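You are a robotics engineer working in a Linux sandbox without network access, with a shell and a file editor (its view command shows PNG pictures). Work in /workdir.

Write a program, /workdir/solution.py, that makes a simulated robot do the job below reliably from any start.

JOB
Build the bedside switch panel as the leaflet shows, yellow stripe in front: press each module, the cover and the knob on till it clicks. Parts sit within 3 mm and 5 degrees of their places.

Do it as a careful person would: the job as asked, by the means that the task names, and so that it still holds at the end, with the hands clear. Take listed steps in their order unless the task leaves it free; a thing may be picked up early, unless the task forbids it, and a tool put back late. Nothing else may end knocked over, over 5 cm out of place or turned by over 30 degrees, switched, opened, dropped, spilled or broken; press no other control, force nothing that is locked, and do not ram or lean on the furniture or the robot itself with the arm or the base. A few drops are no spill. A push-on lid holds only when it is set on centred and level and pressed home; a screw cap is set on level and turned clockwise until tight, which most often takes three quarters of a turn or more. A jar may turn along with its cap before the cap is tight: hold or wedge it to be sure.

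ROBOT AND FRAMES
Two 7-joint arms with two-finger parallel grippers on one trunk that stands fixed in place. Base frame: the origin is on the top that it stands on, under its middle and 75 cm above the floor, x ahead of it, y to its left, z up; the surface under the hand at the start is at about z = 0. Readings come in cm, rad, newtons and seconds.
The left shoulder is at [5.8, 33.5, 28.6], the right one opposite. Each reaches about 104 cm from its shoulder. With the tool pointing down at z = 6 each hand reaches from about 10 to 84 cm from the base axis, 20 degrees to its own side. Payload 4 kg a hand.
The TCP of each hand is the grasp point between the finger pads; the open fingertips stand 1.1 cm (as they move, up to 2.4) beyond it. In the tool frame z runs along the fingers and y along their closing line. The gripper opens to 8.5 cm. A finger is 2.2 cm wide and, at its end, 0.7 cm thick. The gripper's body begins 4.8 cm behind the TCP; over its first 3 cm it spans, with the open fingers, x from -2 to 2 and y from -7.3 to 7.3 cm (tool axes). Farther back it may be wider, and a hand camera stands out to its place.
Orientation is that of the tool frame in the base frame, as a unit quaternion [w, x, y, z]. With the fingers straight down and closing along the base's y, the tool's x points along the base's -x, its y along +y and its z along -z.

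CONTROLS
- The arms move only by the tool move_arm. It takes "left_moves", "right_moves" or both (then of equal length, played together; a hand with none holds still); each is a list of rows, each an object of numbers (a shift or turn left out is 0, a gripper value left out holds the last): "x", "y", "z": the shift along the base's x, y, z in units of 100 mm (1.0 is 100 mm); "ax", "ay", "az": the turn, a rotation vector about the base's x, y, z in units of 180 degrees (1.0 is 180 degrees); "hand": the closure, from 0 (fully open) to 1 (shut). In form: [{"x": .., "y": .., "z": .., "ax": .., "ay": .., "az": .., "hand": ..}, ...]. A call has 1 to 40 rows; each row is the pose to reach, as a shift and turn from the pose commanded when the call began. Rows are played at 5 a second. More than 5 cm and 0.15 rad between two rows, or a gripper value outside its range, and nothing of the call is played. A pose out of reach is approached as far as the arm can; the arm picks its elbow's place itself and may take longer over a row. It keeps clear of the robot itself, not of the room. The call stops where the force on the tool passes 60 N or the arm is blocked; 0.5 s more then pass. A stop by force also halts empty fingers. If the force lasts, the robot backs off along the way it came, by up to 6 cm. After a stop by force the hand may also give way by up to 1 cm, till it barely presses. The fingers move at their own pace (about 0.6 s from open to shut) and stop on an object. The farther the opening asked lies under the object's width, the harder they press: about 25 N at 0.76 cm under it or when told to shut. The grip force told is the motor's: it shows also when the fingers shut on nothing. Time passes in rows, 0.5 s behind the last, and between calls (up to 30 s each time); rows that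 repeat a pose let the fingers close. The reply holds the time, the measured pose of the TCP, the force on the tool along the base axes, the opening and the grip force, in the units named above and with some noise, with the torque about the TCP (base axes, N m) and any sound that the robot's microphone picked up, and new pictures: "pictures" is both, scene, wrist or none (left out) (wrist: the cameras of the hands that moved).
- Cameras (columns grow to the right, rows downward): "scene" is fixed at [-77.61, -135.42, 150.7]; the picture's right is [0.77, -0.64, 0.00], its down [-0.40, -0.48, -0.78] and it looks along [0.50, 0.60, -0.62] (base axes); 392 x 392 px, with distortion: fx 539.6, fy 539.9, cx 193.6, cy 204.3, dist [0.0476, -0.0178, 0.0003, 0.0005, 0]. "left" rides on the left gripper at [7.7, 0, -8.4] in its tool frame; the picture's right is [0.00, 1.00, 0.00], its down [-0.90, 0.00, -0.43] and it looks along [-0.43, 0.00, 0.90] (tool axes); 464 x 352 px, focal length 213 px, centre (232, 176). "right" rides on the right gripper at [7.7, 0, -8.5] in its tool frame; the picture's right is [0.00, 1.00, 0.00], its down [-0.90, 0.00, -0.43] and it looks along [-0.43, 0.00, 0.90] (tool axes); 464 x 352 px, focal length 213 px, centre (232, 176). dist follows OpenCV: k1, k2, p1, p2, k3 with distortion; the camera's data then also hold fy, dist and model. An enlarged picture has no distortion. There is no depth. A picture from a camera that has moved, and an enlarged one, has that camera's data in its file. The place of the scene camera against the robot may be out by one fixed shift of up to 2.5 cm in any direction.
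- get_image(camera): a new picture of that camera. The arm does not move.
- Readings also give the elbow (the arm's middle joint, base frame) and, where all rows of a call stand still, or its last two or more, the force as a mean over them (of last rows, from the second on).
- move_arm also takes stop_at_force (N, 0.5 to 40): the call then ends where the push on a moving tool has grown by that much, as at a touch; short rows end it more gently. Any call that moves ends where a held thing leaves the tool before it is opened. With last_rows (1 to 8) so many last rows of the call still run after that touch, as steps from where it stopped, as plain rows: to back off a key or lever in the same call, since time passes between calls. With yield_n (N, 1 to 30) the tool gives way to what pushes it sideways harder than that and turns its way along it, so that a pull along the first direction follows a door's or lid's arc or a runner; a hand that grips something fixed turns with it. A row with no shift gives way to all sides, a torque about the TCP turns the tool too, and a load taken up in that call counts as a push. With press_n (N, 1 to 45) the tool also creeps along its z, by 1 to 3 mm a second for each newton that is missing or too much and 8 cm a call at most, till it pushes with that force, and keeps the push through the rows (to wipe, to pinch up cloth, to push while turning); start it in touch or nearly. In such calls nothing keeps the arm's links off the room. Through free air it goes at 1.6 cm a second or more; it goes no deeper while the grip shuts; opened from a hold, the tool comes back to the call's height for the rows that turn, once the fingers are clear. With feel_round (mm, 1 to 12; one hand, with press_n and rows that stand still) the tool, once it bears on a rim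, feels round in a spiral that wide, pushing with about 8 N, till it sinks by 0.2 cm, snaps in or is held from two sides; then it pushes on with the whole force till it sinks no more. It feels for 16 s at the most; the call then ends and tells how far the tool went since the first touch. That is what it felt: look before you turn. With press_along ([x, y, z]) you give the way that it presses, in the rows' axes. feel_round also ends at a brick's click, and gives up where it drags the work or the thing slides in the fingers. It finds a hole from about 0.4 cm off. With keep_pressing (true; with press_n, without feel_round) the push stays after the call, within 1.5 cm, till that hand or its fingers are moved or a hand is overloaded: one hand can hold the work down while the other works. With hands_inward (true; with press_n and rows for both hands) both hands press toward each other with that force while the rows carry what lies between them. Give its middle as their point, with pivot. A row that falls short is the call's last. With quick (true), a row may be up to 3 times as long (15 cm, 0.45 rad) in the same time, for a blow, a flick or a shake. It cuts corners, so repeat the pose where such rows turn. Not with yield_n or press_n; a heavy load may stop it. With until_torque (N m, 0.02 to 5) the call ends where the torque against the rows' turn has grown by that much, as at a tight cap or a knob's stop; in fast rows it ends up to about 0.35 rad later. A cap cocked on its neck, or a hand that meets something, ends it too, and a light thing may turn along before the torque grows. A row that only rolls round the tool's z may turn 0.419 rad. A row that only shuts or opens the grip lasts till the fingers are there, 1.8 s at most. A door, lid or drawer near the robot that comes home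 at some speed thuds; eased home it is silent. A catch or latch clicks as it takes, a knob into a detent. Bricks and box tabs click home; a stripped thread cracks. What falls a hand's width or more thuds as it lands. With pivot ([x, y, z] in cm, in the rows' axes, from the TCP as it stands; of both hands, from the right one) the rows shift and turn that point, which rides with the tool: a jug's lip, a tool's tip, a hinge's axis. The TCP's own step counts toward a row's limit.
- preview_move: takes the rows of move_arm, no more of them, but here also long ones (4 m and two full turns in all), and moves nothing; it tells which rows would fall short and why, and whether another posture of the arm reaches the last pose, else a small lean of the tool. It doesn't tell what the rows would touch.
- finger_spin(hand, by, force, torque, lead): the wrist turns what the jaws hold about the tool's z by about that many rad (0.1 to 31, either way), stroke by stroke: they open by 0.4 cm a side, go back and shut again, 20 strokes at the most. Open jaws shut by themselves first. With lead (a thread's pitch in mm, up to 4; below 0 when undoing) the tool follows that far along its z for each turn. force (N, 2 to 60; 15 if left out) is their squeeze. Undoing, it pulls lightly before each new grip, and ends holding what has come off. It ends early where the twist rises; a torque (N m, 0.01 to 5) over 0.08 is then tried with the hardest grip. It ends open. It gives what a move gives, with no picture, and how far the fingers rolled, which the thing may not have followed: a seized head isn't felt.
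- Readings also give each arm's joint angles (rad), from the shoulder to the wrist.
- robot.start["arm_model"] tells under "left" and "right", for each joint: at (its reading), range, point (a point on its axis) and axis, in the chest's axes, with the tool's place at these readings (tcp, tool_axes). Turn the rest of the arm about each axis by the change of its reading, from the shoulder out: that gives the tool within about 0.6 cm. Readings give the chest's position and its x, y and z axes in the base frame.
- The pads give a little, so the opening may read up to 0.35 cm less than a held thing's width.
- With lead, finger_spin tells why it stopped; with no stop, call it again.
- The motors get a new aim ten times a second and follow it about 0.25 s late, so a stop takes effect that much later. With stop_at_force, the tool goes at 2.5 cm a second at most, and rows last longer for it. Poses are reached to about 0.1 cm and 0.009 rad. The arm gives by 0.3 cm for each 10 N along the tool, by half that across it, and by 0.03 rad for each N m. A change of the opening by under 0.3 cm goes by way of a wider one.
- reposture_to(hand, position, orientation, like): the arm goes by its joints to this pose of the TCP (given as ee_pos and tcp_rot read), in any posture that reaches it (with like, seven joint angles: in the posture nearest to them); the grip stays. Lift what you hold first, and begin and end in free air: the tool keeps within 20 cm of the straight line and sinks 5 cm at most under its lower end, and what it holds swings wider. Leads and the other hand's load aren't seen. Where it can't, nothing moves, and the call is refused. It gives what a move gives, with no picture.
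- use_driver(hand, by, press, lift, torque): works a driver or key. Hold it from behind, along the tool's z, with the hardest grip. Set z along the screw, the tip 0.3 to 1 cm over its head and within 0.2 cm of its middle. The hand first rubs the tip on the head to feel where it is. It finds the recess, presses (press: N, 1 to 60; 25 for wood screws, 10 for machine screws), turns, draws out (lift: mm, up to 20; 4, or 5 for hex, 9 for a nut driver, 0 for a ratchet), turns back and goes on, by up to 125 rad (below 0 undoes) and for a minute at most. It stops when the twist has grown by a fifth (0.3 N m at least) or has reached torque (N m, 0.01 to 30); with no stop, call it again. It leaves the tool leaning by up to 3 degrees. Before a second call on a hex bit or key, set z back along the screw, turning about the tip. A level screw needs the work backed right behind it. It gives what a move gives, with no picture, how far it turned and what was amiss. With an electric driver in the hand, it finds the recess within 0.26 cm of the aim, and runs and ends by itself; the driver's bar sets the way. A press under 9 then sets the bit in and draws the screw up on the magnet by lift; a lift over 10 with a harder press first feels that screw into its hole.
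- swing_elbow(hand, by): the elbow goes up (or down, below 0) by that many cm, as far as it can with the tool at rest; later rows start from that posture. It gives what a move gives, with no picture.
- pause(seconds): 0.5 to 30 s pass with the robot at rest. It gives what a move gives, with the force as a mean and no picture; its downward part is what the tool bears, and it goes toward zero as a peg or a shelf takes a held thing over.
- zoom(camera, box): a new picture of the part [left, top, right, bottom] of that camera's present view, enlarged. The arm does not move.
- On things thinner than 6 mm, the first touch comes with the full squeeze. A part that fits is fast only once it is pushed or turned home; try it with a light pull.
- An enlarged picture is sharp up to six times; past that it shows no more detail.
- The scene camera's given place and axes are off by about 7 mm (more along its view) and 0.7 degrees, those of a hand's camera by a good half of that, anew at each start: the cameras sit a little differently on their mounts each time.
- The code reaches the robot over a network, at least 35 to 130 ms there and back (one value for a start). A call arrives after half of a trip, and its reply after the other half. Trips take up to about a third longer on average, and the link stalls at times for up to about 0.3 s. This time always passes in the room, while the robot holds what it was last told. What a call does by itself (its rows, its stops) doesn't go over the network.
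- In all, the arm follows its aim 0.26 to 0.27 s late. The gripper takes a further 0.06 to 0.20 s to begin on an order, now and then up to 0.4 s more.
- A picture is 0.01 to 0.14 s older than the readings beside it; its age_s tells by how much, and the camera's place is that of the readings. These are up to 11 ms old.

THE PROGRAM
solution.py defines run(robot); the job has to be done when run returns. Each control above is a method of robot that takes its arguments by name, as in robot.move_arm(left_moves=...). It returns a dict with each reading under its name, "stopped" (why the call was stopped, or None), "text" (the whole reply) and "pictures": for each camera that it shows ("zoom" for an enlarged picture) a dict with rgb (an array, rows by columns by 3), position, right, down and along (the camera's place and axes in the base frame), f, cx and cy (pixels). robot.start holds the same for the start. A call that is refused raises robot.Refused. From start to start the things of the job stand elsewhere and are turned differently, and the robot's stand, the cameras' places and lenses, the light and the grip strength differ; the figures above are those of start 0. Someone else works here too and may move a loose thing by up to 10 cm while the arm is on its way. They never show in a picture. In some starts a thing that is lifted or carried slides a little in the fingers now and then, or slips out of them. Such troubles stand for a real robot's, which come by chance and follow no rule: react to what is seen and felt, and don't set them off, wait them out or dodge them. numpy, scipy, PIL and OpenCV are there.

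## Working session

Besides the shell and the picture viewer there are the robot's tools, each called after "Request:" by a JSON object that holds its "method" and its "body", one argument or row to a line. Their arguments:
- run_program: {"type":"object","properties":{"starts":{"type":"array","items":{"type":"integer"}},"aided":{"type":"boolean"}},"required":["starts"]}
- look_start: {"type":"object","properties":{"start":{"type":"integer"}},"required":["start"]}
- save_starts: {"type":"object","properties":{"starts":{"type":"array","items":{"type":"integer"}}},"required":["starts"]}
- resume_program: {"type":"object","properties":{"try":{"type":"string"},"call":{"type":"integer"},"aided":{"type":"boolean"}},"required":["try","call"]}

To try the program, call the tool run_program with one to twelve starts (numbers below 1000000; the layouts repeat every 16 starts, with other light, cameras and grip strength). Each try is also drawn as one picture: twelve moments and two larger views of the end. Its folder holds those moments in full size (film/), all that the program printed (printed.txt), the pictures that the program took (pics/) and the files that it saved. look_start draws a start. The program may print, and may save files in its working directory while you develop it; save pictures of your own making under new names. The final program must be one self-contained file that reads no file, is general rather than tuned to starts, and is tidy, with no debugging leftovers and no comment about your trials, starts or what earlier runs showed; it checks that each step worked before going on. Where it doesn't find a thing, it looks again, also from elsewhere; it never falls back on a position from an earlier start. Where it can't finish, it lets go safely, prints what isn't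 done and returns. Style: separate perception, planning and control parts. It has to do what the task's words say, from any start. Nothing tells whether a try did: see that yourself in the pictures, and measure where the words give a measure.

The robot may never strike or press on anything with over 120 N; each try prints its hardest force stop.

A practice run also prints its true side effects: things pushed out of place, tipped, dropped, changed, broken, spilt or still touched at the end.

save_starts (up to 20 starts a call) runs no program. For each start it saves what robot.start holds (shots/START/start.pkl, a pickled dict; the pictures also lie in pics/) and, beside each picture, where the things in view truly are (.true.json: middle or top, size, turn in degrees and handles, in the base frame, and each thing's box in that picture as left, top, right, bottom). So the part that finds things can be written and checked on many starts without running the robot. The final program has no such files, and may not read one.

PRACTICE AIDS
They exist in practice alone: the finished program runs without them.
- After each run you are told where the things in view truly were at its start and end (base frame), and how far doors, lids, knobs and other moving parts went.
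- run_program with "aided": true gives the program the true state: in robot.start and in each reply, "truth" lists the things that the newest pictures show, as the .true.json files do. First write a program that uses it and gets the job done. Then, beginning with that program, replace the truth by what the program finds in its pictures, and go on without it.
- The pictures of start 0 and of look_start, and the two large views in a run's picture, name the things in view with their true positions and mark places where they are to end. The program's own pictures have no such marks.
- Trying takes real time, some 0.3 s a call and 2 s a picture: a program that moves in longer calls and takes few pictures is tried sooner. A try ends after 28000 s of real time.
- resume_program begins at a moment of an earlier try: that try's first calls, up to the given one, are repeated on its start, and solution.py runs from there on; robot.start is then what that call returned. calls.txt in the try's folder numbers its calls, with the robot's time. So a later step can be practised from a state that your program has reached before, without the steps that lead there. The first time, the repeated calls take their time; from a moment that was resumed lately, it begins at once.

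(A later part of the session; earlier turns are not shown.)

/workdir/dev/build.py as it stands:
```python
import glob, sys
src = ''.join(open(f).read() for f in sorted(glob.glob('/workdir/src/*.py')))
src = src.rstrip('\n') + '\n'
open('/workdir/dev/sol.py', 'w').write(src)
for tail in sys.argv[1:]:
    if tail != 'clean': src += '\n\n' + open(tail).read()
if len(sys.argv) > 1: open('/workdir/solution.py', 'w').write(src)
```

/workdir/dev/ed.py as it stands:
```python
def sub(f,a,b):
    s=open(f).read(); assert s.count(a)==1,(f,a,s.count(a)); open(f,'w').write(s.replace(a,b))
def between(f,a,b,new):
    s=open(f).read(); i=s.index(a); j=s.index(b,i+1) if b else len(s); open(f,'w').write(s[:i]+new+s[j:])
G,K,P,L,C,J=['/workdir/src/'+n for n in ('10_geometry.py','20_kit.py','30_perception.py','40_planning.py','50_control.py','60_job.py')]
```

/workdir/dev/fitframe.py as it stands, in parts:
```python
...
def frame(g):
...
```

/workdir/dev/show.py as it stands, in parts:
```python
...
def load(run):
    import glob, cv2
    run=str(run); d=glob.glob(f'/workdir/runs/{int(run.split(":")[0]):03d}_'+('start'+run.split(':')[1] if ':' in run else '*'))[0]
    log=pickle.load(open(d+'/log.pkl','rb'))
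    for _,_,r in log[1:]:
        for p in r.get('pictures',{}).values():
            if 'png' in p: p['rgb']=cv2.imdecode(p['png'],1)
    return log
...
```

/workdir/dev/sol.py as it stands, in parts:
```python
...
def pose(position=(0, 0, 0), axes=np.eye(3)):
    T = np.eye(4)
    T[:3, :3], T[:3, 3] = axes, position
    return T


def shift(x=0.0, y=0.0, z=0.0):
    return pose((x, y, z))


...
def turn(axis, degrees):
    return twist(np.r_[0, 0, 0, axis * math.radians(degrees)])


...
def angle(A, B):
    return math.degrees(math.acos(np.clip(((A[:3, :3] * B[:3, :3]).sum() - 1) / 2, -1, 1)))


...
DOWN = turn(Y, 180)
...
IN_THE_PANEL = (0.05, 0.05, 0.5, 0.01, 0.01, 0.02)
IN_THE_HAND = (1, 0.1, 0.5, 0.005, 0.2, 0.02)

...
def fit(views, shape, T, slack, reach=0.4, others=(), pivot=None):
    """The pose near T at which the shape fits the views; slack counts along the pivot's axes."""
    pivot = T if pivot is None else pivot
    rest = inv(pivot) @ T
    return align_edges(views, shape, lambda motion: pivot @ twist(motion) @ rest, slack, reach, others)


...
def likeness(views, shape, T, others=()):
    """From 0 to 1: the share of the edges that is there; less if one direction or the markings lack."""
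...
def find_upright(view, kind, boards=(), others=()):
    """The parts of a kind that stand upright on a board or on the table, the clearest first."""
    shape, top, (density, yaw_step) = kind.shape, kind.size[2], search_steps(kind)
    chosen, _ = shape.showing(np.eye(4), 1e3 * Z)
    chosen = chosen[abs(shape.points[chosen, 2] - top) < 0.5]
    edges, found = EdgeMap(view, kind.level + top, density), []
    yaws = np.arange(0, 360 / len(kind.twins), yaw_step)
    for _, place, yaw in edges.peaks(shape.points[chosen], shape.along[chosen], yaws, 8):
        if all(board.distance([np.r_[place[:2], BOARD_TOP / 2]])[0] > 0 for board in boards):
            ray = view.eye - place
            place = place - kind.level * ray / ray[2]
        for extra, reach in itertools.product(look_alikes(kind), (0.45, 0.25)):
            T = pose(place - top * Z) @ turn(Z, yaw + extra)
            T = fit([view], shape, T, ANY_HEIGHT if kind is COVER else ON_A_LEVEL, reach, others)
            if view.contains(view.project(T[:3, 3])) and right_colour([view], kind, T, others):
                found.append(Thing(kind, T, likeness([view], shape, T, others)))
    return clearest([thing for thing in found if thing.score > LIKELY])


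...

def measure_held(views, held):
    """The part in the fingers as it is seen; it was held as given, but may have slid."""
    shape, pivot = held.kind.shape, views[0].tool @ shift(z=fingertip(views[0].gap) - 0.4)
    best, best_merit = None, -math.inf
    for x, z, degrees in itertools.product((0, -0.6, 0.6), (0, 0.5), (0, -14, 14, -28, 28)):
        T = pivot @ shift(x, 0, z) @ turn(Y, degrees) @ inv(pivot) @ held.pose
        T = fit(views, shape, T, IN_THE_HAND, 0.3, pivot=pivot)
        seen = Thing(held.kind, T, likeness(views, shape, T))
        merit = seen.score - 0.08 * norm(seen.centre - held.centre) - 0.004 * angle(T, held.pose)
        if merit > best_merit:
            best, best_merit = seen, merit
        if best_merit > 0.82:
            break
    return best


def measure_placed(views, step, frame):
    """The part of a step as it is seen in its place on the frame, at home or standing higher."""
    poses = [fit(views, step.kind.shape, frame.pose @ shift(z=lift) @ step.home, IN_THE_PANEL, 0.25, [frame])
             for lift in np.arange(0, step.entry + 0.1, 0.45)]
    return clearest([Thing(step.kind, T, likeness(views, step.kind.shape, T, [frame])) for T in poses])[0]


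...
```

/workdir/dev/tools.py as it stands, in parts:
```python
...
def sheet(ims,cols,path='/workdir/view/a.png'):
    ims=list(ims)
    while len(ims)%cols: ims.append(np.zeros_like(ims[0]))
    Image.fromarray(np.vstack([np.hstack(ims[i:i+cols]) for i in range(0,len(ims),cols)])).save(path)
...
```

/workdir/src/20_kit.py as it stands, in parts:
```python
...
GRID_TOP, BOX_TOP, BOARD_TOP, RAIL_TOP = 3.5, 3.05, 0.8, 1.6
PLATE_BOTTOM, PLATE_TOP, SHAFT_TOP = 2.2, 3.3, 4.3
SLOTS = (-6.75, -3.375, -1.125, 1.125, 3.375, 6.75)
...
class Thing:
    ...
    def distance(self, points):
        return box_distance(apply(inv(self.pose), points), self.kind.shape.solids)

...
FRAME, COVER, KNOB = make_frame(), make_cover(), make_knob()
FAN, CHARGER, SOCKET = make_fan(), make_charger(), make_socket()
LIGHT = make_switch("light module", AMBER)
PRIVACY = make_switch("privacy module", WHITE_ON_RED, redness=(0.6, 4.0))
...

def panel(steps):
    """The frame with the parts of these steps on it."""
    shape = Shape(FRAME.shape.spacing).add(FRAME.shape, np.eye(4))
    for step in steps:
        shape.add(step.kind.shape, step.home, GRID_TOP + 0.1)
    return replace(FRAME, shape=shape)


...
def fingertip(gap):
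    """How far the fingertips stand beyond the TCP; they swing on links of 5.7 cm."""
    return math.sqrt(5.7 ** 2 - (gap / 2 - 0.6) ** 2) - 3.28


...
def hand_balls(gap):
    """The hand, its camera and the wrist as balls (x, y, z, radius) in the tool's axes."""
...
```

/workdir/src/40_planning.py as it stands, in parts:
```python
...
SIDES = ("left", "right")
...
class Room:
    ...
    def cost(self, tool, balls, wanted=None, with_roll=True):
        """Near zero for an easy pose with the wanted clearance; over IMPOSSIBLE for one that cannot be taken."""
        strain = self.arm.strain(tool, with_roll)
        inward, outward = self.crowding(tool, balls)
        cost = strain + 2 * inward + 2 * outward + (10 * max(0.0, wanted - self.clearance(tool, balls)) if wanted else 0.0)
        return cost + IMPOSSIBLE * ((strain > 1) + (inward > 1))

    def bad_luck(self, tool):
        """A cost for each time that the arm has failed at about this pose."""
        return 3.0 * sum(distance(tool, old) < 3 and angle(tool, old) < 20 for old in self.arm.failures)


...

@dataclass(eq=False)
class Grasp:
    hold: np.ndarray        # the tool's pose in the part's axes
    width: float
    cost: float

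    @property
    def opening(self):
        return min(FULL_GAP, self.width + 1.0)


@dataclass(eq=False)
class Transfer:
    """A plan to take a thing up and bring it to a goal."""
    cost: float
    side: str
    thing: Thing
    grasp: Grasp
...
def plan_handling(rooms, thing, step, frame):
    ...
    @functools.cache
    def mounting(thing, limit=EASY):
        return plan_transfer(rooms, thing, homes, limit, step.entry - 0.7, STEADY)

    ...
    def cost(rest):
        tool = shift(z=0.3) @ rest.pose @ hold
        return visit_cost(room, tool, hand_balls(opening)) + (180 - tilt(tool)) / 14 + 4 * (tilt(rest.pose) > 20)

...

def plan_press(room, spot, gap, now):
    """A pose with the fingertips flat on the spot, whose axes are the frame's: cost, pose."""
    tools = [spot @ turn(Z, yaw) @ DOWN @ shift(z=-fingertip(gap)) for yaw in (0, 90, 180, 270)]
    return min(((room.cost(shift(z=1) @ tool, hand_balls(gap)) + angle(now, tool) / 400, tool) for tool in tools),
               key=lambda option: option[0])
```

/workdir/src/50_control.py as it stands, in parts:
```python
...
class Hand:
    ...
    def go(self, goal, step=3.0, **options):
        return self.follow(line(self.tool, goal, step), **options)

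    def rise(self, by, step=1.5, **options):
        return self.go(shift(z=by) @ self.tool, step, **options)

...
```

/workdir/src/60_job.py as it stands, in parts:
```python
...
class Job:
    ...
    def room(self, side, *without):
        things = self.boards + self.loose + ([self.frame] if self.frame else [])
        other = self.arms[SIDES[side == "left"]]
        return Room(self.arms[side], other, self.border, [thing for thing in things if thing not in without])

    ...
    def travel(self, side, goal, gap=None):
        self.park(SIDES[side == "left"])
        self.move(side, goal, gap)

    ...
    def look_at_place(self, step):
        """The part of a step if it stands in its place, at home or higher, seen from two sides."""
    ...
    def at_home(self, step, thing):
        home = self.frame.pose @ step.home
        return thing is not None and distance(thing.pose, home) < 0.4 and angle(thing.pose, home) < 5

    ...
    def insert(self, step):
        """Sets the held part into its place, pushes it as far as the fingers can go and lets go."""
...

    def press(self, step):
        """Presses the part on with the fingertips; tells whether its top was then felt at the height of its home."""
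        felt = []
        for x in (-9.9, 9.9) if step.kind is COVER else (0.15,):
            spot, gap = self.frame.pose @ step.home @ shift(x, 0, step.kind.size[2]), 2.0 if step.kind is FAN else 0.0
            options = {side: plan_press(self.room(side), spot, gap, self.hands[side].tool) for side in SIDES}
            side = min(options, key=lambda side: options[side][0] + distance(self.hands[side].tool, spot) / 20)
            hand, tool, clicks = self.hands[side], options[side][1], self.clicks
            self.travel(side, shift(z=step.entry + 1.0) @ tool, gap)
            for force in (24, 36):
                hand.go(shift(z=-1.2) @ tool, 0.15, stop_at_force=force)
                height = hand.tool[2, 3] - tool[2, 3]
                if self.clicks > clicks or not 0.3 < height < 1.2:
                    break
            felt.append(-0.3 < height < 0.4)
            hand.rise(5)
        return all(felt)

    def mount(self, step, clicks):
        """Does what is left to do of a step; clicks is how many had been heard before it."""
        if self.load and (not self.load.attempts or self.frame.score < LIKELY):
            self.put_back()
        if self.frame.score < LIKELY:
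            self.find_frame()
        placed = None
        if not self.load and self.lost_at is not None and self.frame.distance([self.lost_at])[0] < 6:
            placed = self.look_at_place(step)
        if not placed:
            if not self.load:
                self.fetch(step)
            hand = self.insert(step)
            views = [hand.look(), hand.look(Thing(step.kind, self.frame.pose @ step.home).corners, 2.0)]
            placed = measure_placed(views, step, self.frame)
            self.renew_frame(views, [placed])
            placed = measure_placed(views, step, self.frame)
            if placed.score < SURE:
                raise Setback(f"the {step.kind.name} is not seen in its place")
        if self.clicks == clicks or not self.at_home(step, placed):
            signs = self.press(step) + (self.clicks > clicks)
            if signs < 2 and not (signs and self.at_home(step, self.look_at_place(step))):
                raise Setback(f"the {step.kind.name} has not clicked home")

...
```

```bash
cd /workdir/dev; cat o2.txt | sed 's/ true//; s/  */ /g' | awk '{split($0,a,"|"); n=split(a[2],b," s"); if (b[n]+0<0.8) print}'
```

```text
12:6 93 ligh L-45 x+.1 z+.0 t1/1 | x+.05 s.75 | x+.03 z+.04 s.80 | x+.04 z+.03 s.80
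12:6 96 ligh L-50 x+.0 z+.0 t4/5 | x+.02 s.70 | x-.01 z+.04 s.68 | x+.02 a +2 s.74
12:6 102 ligh L-61 x+.1 z+.1 t15/16 | x+.01 s.68 | x-.04 z+.09 s.72 | x-.07 z+.21 a +6 s.57
12:6 120 ligh L-44 x+.1 z+.1 t1/1 | x-.02 s.79 | x+.10 z-.16 s.78 | x+.06 z-.08 a -1 s.79
12:6 128 ligh L-48 x+.1 z+.1 t3/3 | x+.02 s.69 | x-.02 z+.06 s.70 | x-.01 z+.06 a +1 s.69
12:6 174 ligh L -0 x-.0 z+.3 t4/0 | x+.10 s.24 | x+.32 z-.42 s.33 | x+.29 z-.39 a -1 s.33
12:6 177 ligh L-20 x-.1 z+.2 t20/20 | x+.12 s.33 | x+.12 z-.01 s.33 | x+.44 z-.37 a +3 s.33
12:6 180 ligh L -0 x+.0 z+.2 t3/1 | x+.11 s.28 | x+.01 z+.17 s.20 | x+.04 z+.12 s.28
11:6 78 ligh L-46 x-.0 z-.0 t1/1 | x-.11 s.75 | x-.13 z+.04 s.69 | x-.29 z+.42 a +4 s.78
11:6 82 ligh L-44 x-1.5 z-1.0 t5/1 | x-.01 s.36 | x+.56 z-.74 s.45 | x+.50 z-.60 a -3 s.46
11:0 61 ligh L -0 x+.2 z-.2 t0/0 | x-.11 s.79 | x+.16 z-.31 s.93 | x+.16 z-.30 a +1 s.93
10:0 178 cove L +0 x+.0 z-.0 t0/0 | x-.01 s.72 | x-.01 z+.01 s.72 | x+.01 z+.22 a +1 s.72
```

```bash
cd /workdir/dev; export OMP_NUM_THREADS=1; python3 show.py 15:1 139 152 | cut -c1-200; python3 show.py 15:1 34 37 t q| cut -c1-250; python3 - <<'E'
from tools import *
log=show.load('15:1')
print(log[36][2]['text'][:600])
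for n in (139,149):
    print(n,[(t['name'],t['centre'],t['yaw'],t['tilt']) for t in log[n][2].get('truth',[]) if t['name'] in('privacy module',)])
sheet([np.clip(log[n][2]['pictures']['zoom']['rgb']*1.3,0,255).astype(np.uint8) for n in (138,139,148,149)],2)
E
```

```text
139 zoom right f 903.3 
140 move_ r 5  334.0 [19.39, 7.09, 7.74] F [0.9, -0.4, -0.4] gap 4.5 36.9  
141 move_ r 3  335.3 [19.41, 6.98, 7.71] F [0.0, -0.1, -0.6] gap 4.5 36.9  
142 move_ r 3  336.5 [19.4, 6.85, 7.79] F [0.3, -0.5, -0.3] gap 4.5 37.0  
143 move_ r 3  337.7 [19.37, 6.99, 7.7] F [0.5, 0.9, -0.1] gap 4.5 36.9  
144 move_ r 13 {'stop_at_force': 9} 340.9 [19.38, 6.96, 6.66] F [0.8, 0.4, 2.0] gap 4.5 36.5  
145 move_ r 7 {'stop_at_force': 17} 342.9 [19.43, 6.94, 6.05] F [-1.2, 0.2, 2.6] gap 4.5 36.9  
146 move_ r 1  344.4 [19.42, 6.94, 6.04] F [1.1, -0.3, 0.4] gap 5.44 0.0  
147 move_ r 7  346.4 [19.71, 4.35, 12.35] F [0.1, -0.1, -0.1] gap 5.44 0.1  
148 zoom right f 213.0 
149 zoom right f 1042.7 
150 move_ r 12  350.9 [19.32, 7.6, 10.32] F [0.8, -0.2, -0.4] gap 0.01 26.7  
151 move_ r 24 {'stop_at_force': 24} 356.4 [19.29, 7.64, 7.19] F [-0.1, -0.6, 10.6] gap 0.01 26.9 snap 
152 move_ r 9 {'stop_at_force': 24} 358.8 [19.23, 7.65, 7.11] F [-2.2, -8.7, 31.4] gap 0.01 27.1  
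34 move_ l 14  104.0 [40.92, 40.0, 43.91] F [0.1, 0.3, -0.4] gap 8.52 0.3 q [0.319, 0.103, 0.609, 1.342, -0.061, 1.71, 0.281] [10.51, 32.26, 70.76]  
35 move_ r 24  109.9 [19.96, 26.97, 14.07] F [-0.7, 0.1, -0.1] gap 5.51 0.0 q [1.286, 0.878, -0.124, 1.04, 0.103, 1.236, -1.185] [15.75, -2.16, 55.63]  
36 move_ r 6  111.0 [18.64, 31.25, 11.96] F [-0.5, 0.1, -0.2] gap 5.51 0.0 q [1.333, 1.004, -0.117, 0.843, 0.101, 1.304, -1.199] [14.68, 1.6, 51.15]  
37 move_ r 20  116.0 [18.58, 30.22, 10.73] F [-0.1, -0.2, 0.4] gap 5.51 0.1 q [1.326, 0.77, 0.075, 1.468, -0.426, 0.607, -2.299] [13.64, -4.8, 58.53]  
time_s: 111.0
left_ee_pos: [40.91, 40.01, 43.91]
left_tcp_rot: [0.0, 1.0, -0.002, 0.002]
left_wrist_force: [-0.3, -0.2, -0.7]
left_wrist_torque: [0.01, 0.03, -0.03]
left_finger_gap: 8.52
left_grip_force: 0.2
left_joint angles: [0.319, 0.103, 0.607, 1.342, -0.061, 1.71, 0.281]
left_elbow: [10.51, 32.26, 70.76]
right_ee_pos: [18.64, 31.25, 11.96]
right_tcp_rot: [0.002, 0.994, 0.111, -0.001]
right_wrist_force: [-0.5, 0.1, -0.2]
right_wrist_torque: [0.02, 0.0, -0.03]
right_finger_gap: 5.51
right_grip_force: 0.0
right_joint angles: [1.333, 1.004, -0.117, 0.843, 0.101, 1.304, -1.199]
right_elbow: [1
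139 [('privacy module', [19.2, 7.6, 8.2], -84.0, 0)]
149 [('privacy module', [19.3, 7.7, 3.9], -85.0, 1)]
```

View /workdir/view/a.png

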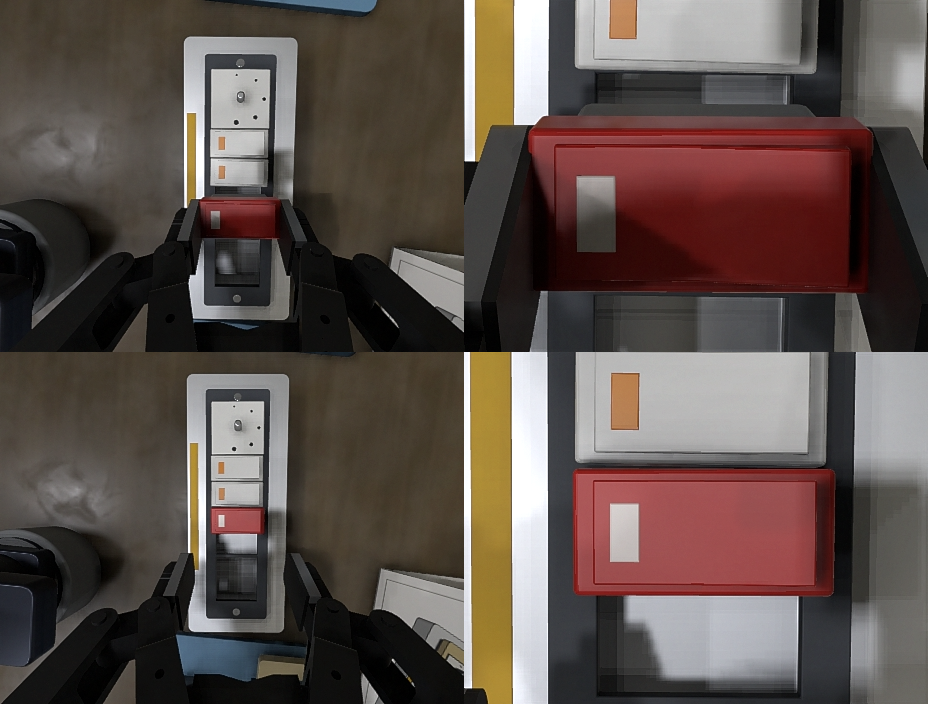

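```bash
cd /workdir/dev; export OMP_NUM_THREADS=1; cat > /tmp/e.py <<'E'
import sys; sys.path.insert(0,'/workdir/dev')
from ed import *
between(P,'def measure_held','def measure_placed','''def measure_held(views, held):
    """The part in the fingers as it is seen: as it was held, unless it has clearly slid or tipped."""
    shape, pivot = held.kind.shape, views[0].tool @ shift(z=fingertip(views[0].gap) - 0.4)
    slides = itertools.product((0, -0.6, 0.6), (0, 0.5), (0, -14, 14, -28, 28), [LOOSE_IN_THE_HAND])
    best, best_merit = None, -math.inf
    for x, z, degrees, slack in [(0, 0, 0, FAST_IN_THE_HAND), *slides]:
        T = fit(views, shape, pivot @ shift(x, 0, z) @ turn(Y, degrees) @ inv(pivot) @ held.pose, slack, 0.3, pivot=pivot)
        seen = Thing(held.kind, T, likeness(views, shape, T))
        merit = seen.score - 0.1 * norm(seen.corners - held.corners, axis=1).max() + 0.06 * (slack is FAST_IN_THE_HAND)
        if merit > best_merit:
            best, best_merit = seen, merit
        if best_merit > 0.85:
            break
    return best


''')
sub(P,'IN_THE_HAND = (1, 0.1, 0.5, 0.005, 0.2, 0.02)','FAST_IN_THE_HAND = (1, 0.1, 0, 0, 0, 0.02)\nLOOSE_IN_THE_HAND = (1, 0.1, 0.5, 0.005, 0.2, 0.02)')
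sub(P,'yaws = np.arange(0, 360 / len(kind.twins), yaw_step)','yaws = FRONT + np.arange(-180 / len(kind.twins), 180 / len(kind.twins), yaw_step)')
between(L,'def plan_press',None,'''def plan_press(room, step, frame, now):
    """A pose with the fingertips flat on the middle of a part at its home: cost, pose."""
    spot = frame.pose @ step.home @ shift(0.15, 0, step.kind.size[2])
    tools = [spot @ turn(Z, yaw) @ DOWN @ shift(z=-fingertip(step.gap))
             for yaw in range(0, 360, 180 if step.kind is COVER else 90)]
    return min(((room.cost(shift(z=1) @ tool, hand_balls(step.gap)) + room.bad_luck(shift(z=step.entry + 1) @ tool)
                 + angle(now, tool) / 400 + distance(now, tool) / 20, tool) for tool in tools), key=lambda option: option[0])


''')
between(K,'@dataclass(eq=False)\nclass Step','def panel','''@dataclass(eq=False)
class Step:
    kind: Kind
    home: np.ndarray        # the part's pose in the frame's axes
    entry: float            # how far above its home it meets what guides it
    gap: float = 0.0        # the opening with which the fingertips press it


MODULE_HOME = GRID_TOP - PLATE_BOTTOM
LEAFLET = [Step(kind, shift(slot, 0, MODULE_HOME), PLATE_BOTTOM, 2.0 if kind is FAN else 0.0)
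           for kind, slot in zip((FAN, LIGHT, LIGHT, PRIVACY, CHARGER, SOCKET), SLOTS)]
LEAFLET += [Step(COVER, shift(0, 0, GRID_TOP), PLATE_TOP - PLATE_BOTTOM, 5.0),
            Step(KNOB, shift(SLOTS[0], 0, MODULE_HOME + PLATE_TOP), SHAFT_TOP - PLATE_TOP)]
FRONT = -90.0       # the heading of the frame's axes when its stripe faces the robot


''')
between(J,'    def press(self, step):','    def mount','''    def press(self, step):
        """Presses the part on with the fingertips; tells whether its top was then felt at the height of its home."""
        options = {side: plan_press(self.room(side), step, self.frame, self.hands[side].tool) for side in SIDES}
        side = min(options, key=lambda side: options[side][0])
        hand, tool, clicks = self.hands[side], options[side][1], self.clicks
        self.travel(side, shift(z=step.entry + 1.0) @ tool, step.gap)
        for force in (24, 36):
            hand.go(shift(z=-1.2) @ tool, 0.2, stop_at_force=force)
            height = hand.tool[2, 3] - tool[2, 3]
            if self.clicks > clicks or height > 1.2:
                break
        hand.rise(5)
        return -0.3 < height < 0.4

''')
sub(J,'''            signs = self.press(step) + (self.clicks > clicks)
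            if signs < 2 and not (signs and self.at_home(step, self.look_at_place(step))):
''','''            felt_home = self.press(step)
            if self.clicks == clicks or not (felt_home or self.at_home(step, self.look_at_place(step))):
''')
E
grep -n "^FRONT" ../src/*; sed -n '/^LEAFLET +=/,/^def panel/p' ../src/20_kit.py; python3 /tmp/e.py; grep -n "FRONT =" ../src/*; tail -c 200 ../src/40_planning.py | cat -A | tail -4; head -3 ../src/50_control.py
```

```text
../src/20_kit.py:249:FRONT = -90.0           # the frame's heading when its stripe faces the robot
LEAFLET += [Step(COVER, shift(0, 0, GRID_TOP), PLATE_TOP - PLATE_BOTTOM),
            Step(KNOB, shift(SLOTS[0], 0, MODULE_HOME + PLATE_TOP), SHAFT_TOP - PLATE_TOP)]
FRONT = -90.0           # the frame's heading when its stripe faces the robot


def panel(steps):
../src/20_kit.py:250:FRONT = -90.0       # the heading of the frame's axes when its stripe faces the robot
, hand_balls(step.gap)) + room.bad_luck(shift(z=step.entry + 1) @ tool)$
                 + angle(now, tool) / 400 + distance(now, tool) / 20, tool) for tool in tools), key=lambda option: option[0])$
$
$
# ======================================================================================
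# Control
# ======================================================================================
```

```bash
cd /workdir/dev; export OMP_NUM_THREADS=1; python3 build.py tail_rec.py; python3 -c "import sol"
```

```text
(no output)
```

Request:
{"method": "run_program", "body": {
  "starts": [2,4,5,8,9,10,14,15],
  "aided": true
}}

```text
start 2: the program ran to its end; ended at 472 s after 218 calls; force stops 0; side effects: none; picture: runs/016_start2/film.png
truly, at the start (base frame, cm): switch frame middle [24.7, -0.3, 1.8], turned -93.0 degrees; fan module middle [22.0, 22.0, 3.0], turned -90.0 degrees; light module middle [31.0, 19.0, 2.6], turned -90.0 degrees; light module middle [22.4, 31.0, 2.6], turned -147.0 degrees; privacy module middle [31.0, 32.0, 2.6], turned -90.0 degrees; charger module middle [31.8, 25.4, 2.5], turned 149.0 degrees; three pin module middle [22.0, -22.0, 2.5], turned -90.0 degrees; fan knob middle [22.0, -32.0, 1.6], turned -90.0 degrees; cover plate middle [31.0, -27.0, 2.1], turned -90.0 degrees; kettle switch middle [47.8, 18.4, 19.7], turned to 0.0 degrees (shut 0.0, open 14.0); kettle lid middle [48.4, 28.6, 19.2], turned to -0.0 degrees (shut 0.0, open 80.0); kettle middle [48.2, 25.8, 10.8], turned -93.0 degrees; switch panel leaflet middle [51.2, -27.5, 13.3], turned -90.0 degrees; kettle base middle [48.4, 28.5, 1.2], turned -93.0 degrees; module board middle [26.5, 25.5, 0.4], turned -90.0 degrees; kettle cord middle [59.2, 15.6, 0.4]
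truly, at the end (base frame, cm): switch frame middle [24.7, -0.3, 1.8], turned -93.0 degrees; fan module middle [25.0, 6.5, 3.5], turned -93.0 degrees; light module middle [24.9, 3.1, 3.1], turned -93.0 degrees; light module middle [24.7, 0.8, 3.1], turned -92.0 degrees; privacy module middle [24.6, -1.4, 3.1], turned -93.0 degrees; charger module middle [24.6, -3.7, 3.0], turned 87.0 degrees; three pin module middle [24.4, -7.0, 3.0], turned -92.0 degrees; fan knob middle [25.0, 6.5, 5.4], turned -79.0 degrees; cover plate middle [24.7, -0.3, 4.0], turned -93.0 degrees; kettle lid middle [48.4, 28.6, 19.2], turned to -0.0 degrees (shut 0.0, open 80.0); hair dryer middle [46.0, 72.4, 41.8], turned -89.0 degrees; kettle switch middle [47.8, 18.4, 19.7], turned to 0.0 degrees (shut 0.0, open 14.0); lid middle [53.5, -62.0, 21.0], turned -80.0 degrees; coiled cord middle [42.4, 74.1, 26.4]; switch panel leaflet middle [51.2, -27.5, 13.3], turned -90.0 degrees; kettle middle [48.2, 25.8, 10.8], turned -93.0 degrees
truly, parts that move: kettle switch turns from 0 (shut) to 14 (open) degrees: 0 at the start, 0 to 0 on the way, 0 at the end; kettle lid turns from 0 (shut) to 80 (open) degrees: -0 at the start, -0 to -0 on the way, -0 at the end; middle desk drawer slides from 0 (shut) to 350 (open) mm: 0 at the start, 0 to 0 on the way, 0 at the end; left desk drawer slides from 0 (shut) to 350 (open) mm: 0 at the start, 0 to 0 on the way, 0 at the end
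Setback: the knob does not go in.
The panel is built.
calls 219 pictures 62 cpu 35

start 4: the program ran to its end; ended at 423 s after 208 calls; force stops 0; side effects: none; picture: runs/016_start4/film.png
truly, at the start (base frame, cm): switch frame middle [20.7, -5.8, 1.8], turned -91.0 degrees; fan module middle [17.0, 17.0, 3.0], turned -90.0 degrees; light module middle [25.1, 15.7, 2.6], turned 12.0 degrees; light module middle [17.0, 27.0, 2.6], turned -90.0 degrees; privacy module middle [26.0, 27.0, 2.6], turned -90.0 degrees; charger module middle [24.5, 22.0, 2.5], turned 137.0 degrees; three pin module middle [17.5, -26.8, 2.5], turned -88.0 degrees; fan knob middle [17.9, -36.8, 1.6], turned -88.0 degrees; cover plate middle [26.7, -31.5, 2.1], turned -88.0 degrees; kettle switch middle [42.8, 13.4, 19.7], turned to 0.0 degrees (shut 0.0, open 14.0); kettle lid middle [43.4, 23.6, 19.2], turned to -0.0 degrees (shut 0.0, open 80.0); switch panel leaflet middle [44.1, -32.0, 13.3], turned -89.0 degrees; kettle middle [43.2, 20.8, 10.8], turned -93.0 degrees; kettle cord middle [54.2, 10.6, 0.4]; cover board middle [22.2, -31.7, 0.8], turned -88.0 degrees; kettle base middle [43.4, 23.5, 1.2], turned -93.0 degrees
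truly, at the end (base frame, cm): switch frame middle [20.7, -5.8, 1.8], turned -91.0 degrees; fan module middle [20.8, 0.9, 3.5], turned -91.0 degrees; light module middle [20.8, -2.4, 3.1], turned -91.0 degrees; light module middle [20.8, -4.7, 3.1], turned -91.0 degrees; privacy module middle [20.7, -6.9, 3.2], turned -91.0 degrees; charger module middle [20.7, -9.2, 3.0], turned 89.0 degrees; three pin module middle [20.6, -12.6, 3.0], turned -91.0 degrees; fan knob middle [20.8, 0.9, 5.4], turned -91.0 degrees; cover plate middle [20.7, -5.8, 4.0], turned -91.0 degrees; hair dryer middle [41.0, 67.4, 41.8], turned -89.0 degrees; kettle lid middle [43.4, 23.6, 19.2], turned to -0.0 degrees (shut 0.0, open 80.0); spray trigger middle [46.9, 54.8, 16.7], turned to -0.0 degrees (shut 0.0, open 20.0); coiled cord middle [37.3, 69.1, 26.4]; kettle switch middle [42.8, 13.4, 19.7], turned to 0.0 degrees (shut 0.0, open 14.0); lid middle [48.5, -67.0, 21.0], turned -80.0 degrees; switch panel leaflet middle [44.1, -32.0, 13.3], turned -89.0 degrees
truly, parts that move: kettle switch turns from 0 (shut) to 14 (open) degrees: 0 at the start, 0 to 0 on the way, 0 at the end; kettle lid turns from 0 (shut) to 80 (open) degrees: -0 at the start, -0 to -0 on the way, -0 at the end; spray trigger turns from 0 (shut) to 20 (open) degrees: -0 at the start, -0 to -0 on the way, -0 at the end; spare socket switch turns from 0 (shut) to 14 (open) degrees: 0 at the start, 0 to 0 on the way, 0 at the end; middle desk drawer slides from 0 (shut) to 350 (open) mm: 0 at the start, 0 to 0 on the way, 0 at the end; left desk drawer slides from 0 (shut) to 350 (open) mm: 0 at the start, 0 to 0 on the way, 0 at the end
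Setback: the knob does not go in.
The panel is built.
calls 209 pictures 62 cpu 36

start 5: the program ran to its end; ended at 492 s after 249 calls; force stops 0; side effects: none; picture: runs/016_start5/film.png
truly, at the start (base frame, cm): switch frame middle [23.9, -5.5, 1.8], turned 180.0 degrees; fan module middle [17.0, 17.0, 3.0], turned -90.0 degrees; light module middle [25.8, 15.9, 2.6], turned -90.0 degrees; light module middle [17.0, 27.0, 2.6], turned -90.0 degrees; privacy module middle [26.0, 27.0, 2.6], turned -90.0 degrees; charger module middle [24.7, 21.0, 2.5], turned -45.0 degrees; three pin module middle [17.6, -26.4, 2.5], turned -88.0 degrees; fan knob middle [17.9, -36.4, 1.6], turned -88.0 degrees; cover plate middle [26.8, -31.2, 2.1], turned -88.0 degrees; kettle switch middle [42.8, 13.4, 19.7], turned to 0.0 degrees (shut 0.0, open 14.0); switch panel leaflet middle [46.2, -32.5, 13.3], turned -90.0 degrees; kettle lid middle [43.4, 23.6, 19.2], turned to -0.0 degrees (shut 0.0, open 80.0); kettle middle [43.2, 20.8, 10.8], turned -93.0 degrees; kettle cord middle [54.2, 10.6, 0.4]; kettle base middle [43.4, 23.5, 1.2], turned -93.0 degrees; spare socket switch middle [59.1, -50.3, 6.4], turned to 0.0 degrees (shut 0.0, open 14.0)
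truly, at the end (base frame, cm): switch frame middle [24.0, -3.5, 1.8], turned -90.0 degrees; fan module middle [24.1, 3.3, 3.5], turned -90.0 degrees; light module middle [24.1, -0.1, 3.1], turned -90.0 degrees; light module middle [24.1, -2.4, 3.1], turned -90.0 degrees; privacy module middle [24.0, -4.6, 3.1], turned -91.0 degrees; charger module middle [24.1, -6.9, 3.0], turned -91.0 degrees; three pin module middle [24.0, -10.2, 3.0], turned -91.0 degrees; fan knob middle [24.1, 3.3, 5.4], turned -95.0 degrees; cover plate middle [24.0, -3.5, 4.0], turned -90.0 degrees; hair dryer middle [41.0, 67.4, 41.8], turned -89.0 degrees; kettle lid middle [43.4, 23.6, 19.2], turned to -0.0 degrees (shut 0.0, open 80.0); spray trigger middle [44.2, 52.4, 16.7], turned to -0.0 degrees (shut 0.0, open 20.0); coiled cord middle [37.3, 69.1, 26.4]; lid middle [48.5, -67.0, 21.0], turned -80.0 degrees; kettle switch middle [42.8, 13.4, 19.7], turned to 0.0 degrees (shut 0.0, open 14.0); switch panel leaflet middle [46.2, -32.5, 13.3], turned -90.0 degrees
truly, parts that move: kettle switch turns from 0 (shut) to 14 (open) degrees: 0 at the start, 0 to 0 on the way, 0 at the end; kettle lid turns from 0 (shut) to 80 (open) degrees: -0 at the start, -0 to -0 on the way, -0 at the end; spare socket switch turns from 0 (shut) to 14 (open) degrees: 0 at the start, 0 to 0 on the way, 0 at the end; spray trigger turns from 0 (shut) to 20 (open) degrees: -0 at the start, -0 to -0 on the way, -0 at the end; middle desk drawer slides from 0 (shut) to 350 (open) mm: 0 at the start, 0 to 0 on the way, 0 at the end; left desk drawer slides from 0 (shut) to 350 (open) mm: 0 at the start, 0 to 0 on the way, 0 at the end
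Setback: the right arm was stopped on its way.
Setback: the right arm was stopped on its way.
Setback: the cover does not go in.
The panel is built.
calls 250 pictures 69 cpu 36

start 8: the program ran to its end; ended at 388 s after 171 calls; force stops 0; side effects: none; picture: runs/016_start8/film.png
truly, at the start (base frame, cm): switch frame middle [21.6, -1.9, 1.8], turned -172.0 degrees; fan module middle [23.3, 28.7, 3.0], turned -163.0 degrees; light module middle [31.0, 24.0, 2.6], turned -90.0 degrees; light module middle [21.6, 35.6, 2.6], turned 23.0 degrees; privacy module middle [29.3, 37.8, 2.6], turned -157.0 degrees; charger module middle [29.8, 29.2, 2.5], turned 34.0 degrees; three pin module middle [22.0, -17.0, 2.5], turned -90.0 degrees; fan knob middle [22.0, -27.0, 1.6], turned -90.0 degrees; cover plate middle [31.0, -22.0, 2.1], turned -90.0 degrees; kettle lid middle [48.4, 33.6, 19.2], turned to -0.0 degrees (shut 0.0, open 80.0); kettle switch middle [47.8, 23.4, 19.7], turned to 0.0 degrees (shut 0.0, open 14.0); switch panel leaflet middle [51.2, -22.5, 13.3], turned -90.0 degrees; kettle middle [48.2, 30.8, 10.8], turned -93.0 degrees; kettle base middle [48.3, 33.5, 1.2], turned -93.0 degrees; spray trigger middle [46.0, 62.6, 16.7], turned to -0.0 degrees (shut 0.0, open 20.0); cover board middle [26.5, -22.0, 0.8], turned -90.0 degrees
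truly, at the end (base frame, cm): switch frame middle [21.4, 5.0, 1.8], turned -90.0 degrees; fan module middle [21.4, 11.7, 3.5], turned -90.0 degrees; light module middle [32.0, 23.6, 2.6], turned -92.0 degrees; light module middle [21.6, 35.6, 2.6], turned 22.0 degrees; privacy module middle [29.3, 37.8, 2.6], turned -157.0 degrees; charger module middle [29.8, 29.2, 2.5], turned 34.0 degrees; three pin module middle [22.0, -17.0, 2.5], turned -90.0 degrees; fan knob middle [22.0, -27.0, 1.6], turned -90.0 degrees; cover plate middle [31.0, -22.0, 2.1], turned -90.0 degrees; kettle lid middle [48.4, 33.6, 19.2], turned to -0.0 degrees (shut 0.0, open 80.0); kettle switch middle [47.8, 23.4, 19.7], turned to 0.0 degrees (shut 0.0, open 14.0); lid middle [53.5, -57.0, 21.0], turned -80.0 degrees; spray trigger middle [46.0, 62.6, 16.7], turned to -0.0 degrees (shut 0.0, open 20.0); kettle middle [48.2, 30.8, 10.8], turned -93.0 degrees; lid middle [53.0, -68.0, 21.0], turned -110.0 degrees; switch panel leaflet middle [51.2, -22.5, 13.3], turned -90.0 degrees
truly, parts that move: kettle lid turns from 0 (shut) to 80 (open) degrees: -0 at the start, -0 to -0 on the way, -0 at the end; kettle switch turns from 0 (shut) to 14 (open) degrees: 0 at the start, 0 to 0 on the way, 0 at the end; spray trigger turns from 0 (shut) to 20 (open) degrees: -0 at the start, -0 to -0 on the way, -0 at the end; middle desk drawer slides from 0 (shut) to 350 (open) mm: 0 at the start, 0 to 0 on the way, 0 at the end
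Setback: the left arm was stopped on its way.
Setback: the left arm was stopped on its way.
Setback: the left arm was stopped on its way.
Setback: the left arm was stopped on its way.
Setback: the left arm was stopped on its way.
Setback: the left arm was stopped on its way.
Setback: the left arm was stopped on its way.
Setback: the left arm was stopped on its way.
Setback: the left arm was stopped on its way.
Setback: the left arm was stopped on its way.
Setback: the left arm was stopped on its way.
Setback: the left arm was stopped on its way.
Setback: the left arm was stopped on its way.
Setback: the left arm was stopped on its way.
Not done: light module, light module, privacy module, charger module, three pin module, cover, knob.
calls 172 pictures 45 cpu 40

start 9: the program ran to its end; ended at 530 s after 251 calls; force stops 0; side effects: none; picture: runs/016_start9/film.png
truly, at the start (base frame, cm): switch frame middle [27.0, 4.0, 1.8], turned 10.0 degrees; fan module middle [23.3, 25.9, 3.0], turned -176.0 degrees; light module middle [31.0, 24.0, 2.6], turned -90.0 degrees; light module middle [22.0, 37.0, 2.6], turned -90.0 degrees; privacy module middle [31.0, 37.0, 2.6], turned -90.0 degrees; charger module middle [31.0, 30.5, 2.5], turned -90.0 degrees; three pin module middle [22.0, -17.0, 2.5], turned -90.0 degrees; fan knob middle [22.0, -27.0, 1.6], turned -90.0 degrees; cover plate middle [31.0, -22.0, 2.1], turned -90.0 degrees; kettle lid middle [48.4, 33.6, 19.2], turned to -0.0 degrees (shut 0.0, open 80.0); kettle switch middle [47.8, 23.4, 19.7], turned to 0.0 degrees (shut 0.0, open 14.0); kettle middle [48.2, 30.8, 10.8], turned -93.0 degrees; kettle base middle [48.4, 33.5, 1.2], turned -93.0 degrees; glass middle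 [40.5, 49.4, 5.0], turned -70.0 degrees; module board middle [26.5, 30.5, 0.4], turned -90.0 degrees; kettle cord middle [59.2, 20.6, 0.4]
truly, at the end (base frame, cm): switch frame middle [27.0, 5.0, 1.8], turned -90.0 degrees; fan module middle [27.0, 11.8, 3.5], turned -90.0 degrees; light module middle [27.0, 8.4, 3.1], turned -90.0 degrees; light module middle [27.0, 6.2, 3.1], turned -90.0 degrees; privacy module middle [27.0, 3.9, 3.1], turned -91.0 degrees; charger module middle [26.9, 1.7, 3.0], turned -90.0 degrees; three pin module middle [27.0, -1.7, 3.0], turned -90.0 degrees; fan knob middle [27.0, 11.8, 5.4], turned -71.0 degrees; cover plate middle [27.0, 5.0, 4.0], turned -90.0 degrees; kettle lid middle [48.4, 33.6, 19.2], turned to -0.0 degrees (shut 0.0, open 80.0); kettle switch middle [47.8, 23.4, 19.7], turned to 0.0 degrees (shut 0.0, open 14.0); lid middle [53.5, -57.0, 21.0], turned -80.0 degrees; kettle middle [48.2, 30.8, 10.8], turned -93.0 degrees; lid middle [53.0, -68.0, 21.0], turned -110.0 degrees; switch panel leaflet middle [51.2, -22.5, 13.3], turned -90.0 degrees; still water bottle middle [53.5, -57.0, 10.7], turned -80.0 degrees
truly, parts that move: kettle lid turns from 0 (shut) to 80 (open) degrees: -0 at the start, -0 to -0 on the way, -0 at the end; kettle switch turns from 0 (shut) to 14 (open) degrees: 0 at the start, 0 to 0 on the way, 0 at the end; middle desk drawer slides from 0 (shut) to 350 (open) mm: 0 at the start, 0 to 0 on the way, 0 at the end
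Setback: the fan module is no longer where it was.
Setback: the fan module does not go in.
Setback: the light module does not go in.
Setback: the knob does not go in.
The panel is built.
calls 252 pictures 71 cpu 43

start 10: the program ran to its end; ended at 511 s after 252 calls; force stops 0; side effects: none; picture: runs/016_start10/film.png
truly, at the start (base frame, cm): switch frame middle [12.6, 1.0, 1.8], turned -87.0 degrees; fan module middle [22.0, 22.0, 3.0], turned -90.0 degrees; light module middle [31.0, 19.0, 2.6], turned -90.0 degrees; light module middle [20.8, 30.4, 2.6], turned 163.0 degrees; privacy module middle [31.0, 32.0, 2.6], turned -90.0 degrees; charger module middle [30.3, 26.9, 2.5], turned 121.0 degrees; fan knob middle [22.0, -32.0, 1.6], turned -90.0 degrees; cover plate middle [31.0, -27.0, 2.1], turned -90.0 degrees; kettle switch middle [47.8, 18.4, 19.7], turned to 0.0 degrees (shut 0.0, open 14.0); kettle lid middle [48.4, 28.6, 19.2], turned to -0.0 degrees (shut 0.0, open 80.0); kettle middle [48.2, 25.8, 10.8], turned -93.0 degrees; switch panel leaflet middle [49.8, -27.3, 13.3], turned -91.0 degrees; kettle base middle [48.3, 28.5, 1.2], turned -93.0 degrees; kettle cord middle [59.2, 15.6, 0.4]; glass middle [40.5, 44.4, 5.0], turned -70.0 degrees; module board middle [26.5, 25.5, 0.4], turned -90.0 degrees
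truly, at the end (base frame, cm): switch frame middle [22.0, 0.6, 1.8], turned -90.0 degrees; fan module middle [22.0, 7.3, 3.5], turned -90.0 degrees; light module middle [22.0, 3.9, 3.1], turned -90.0 degrees; light module middle [22.0, 1.7, 3.2], turned -89.0 degrees; privacy module middle [22.0, -0.6, 3.1], turned -90.0 degrees; charger module middle [21.9, -2.8, 3.0], turned 90.0 degrees; three pin module middle [22.0, -6.2, 3.0], turned -90.0 degrees; fan knob middle [22.0, 7.3, 5.4], turned -76.0 degrees; cover plate middle [22.0, 0.6, 4.0], turned -90.0 degrees; kettle lid middle [48.4, 28.6, 19.2], turned to -0.0 degrees (shut 0.0, open 80.0); hair dryer middle [46.0, 72.4, 41.8], turned -89.0 degrees; kettle switch middle [47.8, 18.4, 19.7], turned to 0.0 degrees (shut 0.0, open 14.0); lid middle [53.5, -62.0, 21.0], turned -80.0 degrees; coiled cord middle [42.3, 74.1, 26.4]; switch panel leaflet middle [49.8, -27.3, 13.3], turned -91.0 degrees; kettle middle [48.2, 25.8, 10.8], turned -93.0 degrees
truly, parts that move: kettle switch turns from 0 (shut) to 14 (open) degrees: 0 at the start, 0 to 0 on the way, 0 at the end; kettle lid turns from 0 (shut) to 80 (open) degrees: -0 at the start, -0 to -0 on the way, -0 at the end; middle desk drawer slides from 0 (shut) to 350 (open) mm: 0 at the start, 0 to 0 on the way, 0 at the end; spare socket switch turns from 0 (shut) to 14 (open) degrees: 0 at the start, 0 to 0 on the way, 0 at the end; left desk drawer slides from 0 (shut) to 350 (open) mm: 0 at the start, 0 to 0 on the way, 0 at the end
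Setback: the right arm was stopped on its way.
Setback: the right arm was stopped on its way.
Setback: the right arm was stopped on its way.
Setback: the right arm was stopped on its way.
Setback: the right arm was stopped on its way.
The panel is built.
calls 253 pictures 68 cpu 38

start 14: the program ran to its end; ended at 173 s after 70 calls; force stops 0; side effects: none; picture: runs/016_start14/film.png
truly, at the start (base frame, cm): switch frame middle [21.0, 10.0, 1.8], turned -90.0 degrees; fan module middle [17.0, 32.0, 3.0], turned -90.0 degrees; light module middle [26.0, 29.0, 2.6], turned -90.0 degrees; light module middle [17.0, 42.0, 2.6], turned -90.0 degrees; privacy module middle [26.0, 42.0, 2.6], turned -90.0 degrees; charger module middle [26.0, 35.5, 2.5], turned -90.0 degrees; three pin module middle [17.0, -12.0, 2.5], turned -90.0 degrees; fan knob middle [17.0, -22.0, 1.6], turned -90.0 degrees; cover plate middle [26.0, -17.0, 2.1], turned -90.0 degrees; kettle lid middle [43.4, 38.6, 19.2], turned to -0.0 degrees (shut 0.0, open 80.0); kettle switch middle [42.8, 28.4, 19.7], turned to 0.0 degrees (shut 0.0, open 14.0); kettle middle [43.2, 35.8, 10.8], turned -93.0 degrees; switch panel leaflet middle [46.5, -17.3, 13.3], turned -90.0 degrees; kettle base middle [43.4, 38.5, 1.2], turned -93.0 degrees; glass middle [35.5, 54.4, 5.0], turned -70.0 degrees; module board middle [21.5, 35.5, 0.4], turned -90.0 degrees
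truly, at the end (base frame, cm): switch frame middle [21.0, 10.0, 1.8], turned -90.0 degrees; fan module middle [21.0, 16.7, 3.5], turned -90.0 degrees; light module middle [20.1, 31.3, 2.6], turned -85.0 degrees; light module middle [17.0, 42.0, 2.6], turned -90.0 degrees; privacy module middle [26.0, 42.0, 2.6], turned -90.0 degrees; charger module middle [26.0, 35.5, 2.5], turned -90.0 degrees; three pin module middle [17.0, -12.0, 2.5], turned -90.0 degrees; fan knob middle [17.0, -22.0, 1.6], turned -90.0 degrees; cover plate middle [26.0, -17.0, 2.1], turned -90.0 degrees; kettle switch middle [42.8, 28.4, 19.7], turned to 0.0 degrees (shut 0.0, open 14.0); kettle lid middle [43.4, 38.6, 19.2], turned to -0.0 degrees (shut 0.0, open 80.0); lid middle [48.5, -52.0, 21.0], turned -80.0 degrees; kettle middle [43.2, 35.8, 10.8], turned -93.0 degrees; lid middle [48.0, -63.0, 21.0], turned -110.0 degrees; module board middle [21.5, 35.5, 0.4], turned -90.0 degrees; kettle base middle [43.4, 38.5, 1.2], turned -93.0 degrees
truly, parts that move: kettle lid turns from 0 (shut) to 80 (open) degrees: -0 at the start, -0 to -0 on the way, -0 at the end; kettle switch turns from 0 (shut) to 14 (open) degrees: 0 at the start, 0 to 0 on the way, 0 at the end; middle desk drawer slides from 0 (shut) to 350 (open) mm: 0 at the start, 0 to 0 on the way, 0 at the end; left desk drawer slides from 0 (shut) to 350 (open) mm: 0 at the start, 0 to 0 on the way, 0 at the end
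Setback: the light module is no longer where it was.
kind)
    ~~~~~~~~~~~^^^^^^^^^^^
  File "solution.py", line 1681, in g
    r = f(self, *a, **k)
  File "solution.py", line 1403, in search
    self.border = work_border(self.boards + [self.frame] + fallen[:fallen[0].score > 0.75])
                                                           ~~~~~~^^^^^^^^^^^^^^^^^^^^^^^^^
TypeError: slice indices must be integers or None or have an __index__ method

calls 71 pictures 22 cpu 31

start 15: the program ran to its end; ended at 220 s after 89 calls; force stops 0; side effects: none; picture: runs/016_start15/film.png
truly, at the start (base frame, cm): switch frame middle [14.4, -5.9, 1.8], turned 92.0 degrees; fan module middle [23.7, 17.4, 3.0], turned -150.0 degrees; light module middle [31.0, 14.0, 2.6], turned -90.0 degrees; light module middle [22.0, 27.0, 2.6], turned -90.0 degrees; privacy module middle [31.0, 27.0, 2.6], turned -90.0 degrees; charger module middle [30.1, 21.5, 2.5], turned 26.0 degrees; three pin module middle [22.0, -27.0, 2.5], turned -90.0 degrees; fan knob middle [22.0, -37.0, 1.6], turned -90.0 degrees; cover plate middle [31.0, -32.0, 2.1], turned -90.0 degrees; kettle switch middle [47.8, 13.4, 19.7], turned to 0.0 degrees (shut 0.0, open 14.0); kettle lid middle [48.4, 23.6, 19.2], turned to -0.0 degrees (shut 0.0, open 80.0); switch panel leaflet middle [51.2, -32.5, 13.3], turned -90.0 degrees; kettle middle [48.2, 20.8, 10.8], turned -93.0 degrees; kettle base middle [48.4, 23.5, 1.2], turned -93.0 degrees; cover board middle [26.5, -32.0, 0.8], turned -90.0 degrees; kettle cord middle [59.2, 10.6, 0.4]
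truly, at the end (base frame, cm): switch frame middle [21.6, -4.5, 1.8], turned -90.0 degrees; fan module middle [21.6, 2.2, 3.5], turned -90.0 degrees; light module middle [23.3, 18.2, 2.6], turned -91.0 degrees; light module middle [22.0, 27.0, 2.6], turned -90.0 degrees; privacy module middle [31.0, 27.0, 2.6], turned -90.0 degrees; charger module middle [30.1, 21.5, 2.5], turned 26.0 degrees; three pin module middle [22.0, -27.0, 2.5], turned -90.0 degrees; fan knob middle [22.0, -37.0, 1.6], turned -90.0 degrees; cover plate middle [31.0, -32.0, 2.1], turned -90.0 degrees; kettle switch middle [47.8, 13.4, 19.7], turned to 0.0 degrees (shut 0.0, open 14.0); kettle lid middle [48.4, 23.6, 19.2], turned to -0.0 degrees (shut 0.0, open 80.0); kettle middle [48.2, 20.8, 10.8], turned -93.0 degrees; module board middle [26.5, 20.5, 0.4], turned -90.0 degrees; kettle base middle [48.4, 23.5, 1.2], turned -93.0 degrees; kettle cord middle [59.2, 10.6, 0.4]; lid middle [53.5, -67.0, 21.0], turned -80.0 degrees
truly, parts that move: kettle switch turns from 0 (shut) to 14 (open) degrees: 0 at the start, 0 to 0 on the way, 0 at the end; kettle lid turns from 0 (shut) to 80 (open) degrees: -0 at the start, -0 to -0 on the way, -0 at the end; spray trigger turns from 0 (shut) to 20 (open) degrees: -0 at the start, -0 to -0 on the way, -0 at the end; middle desk drawer slides from 0 (shut) to 350 (open) mm: 0 at the start, 0 to 0 on the way, 0 at the end
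Setback: the light module is no longer where it was.
kind)
    ~~~~~~~~~~~^^^^^^^^^^^
  File "solution.py", line 1681, in g
    r = f(self, *a, **k)
  File "solution.py", line 1403, in search
    self.border = work_border(self.boards + [self.frame] + fallen[:fallen[0].score > 0.75])
                                                           ~~~~~~^^^^^^^^^^^^^^^^^^^^^^^^^
TypeError: slice indices must be integers or None or have an __index__ method

calls 90 pictures 25 cpu 33
```

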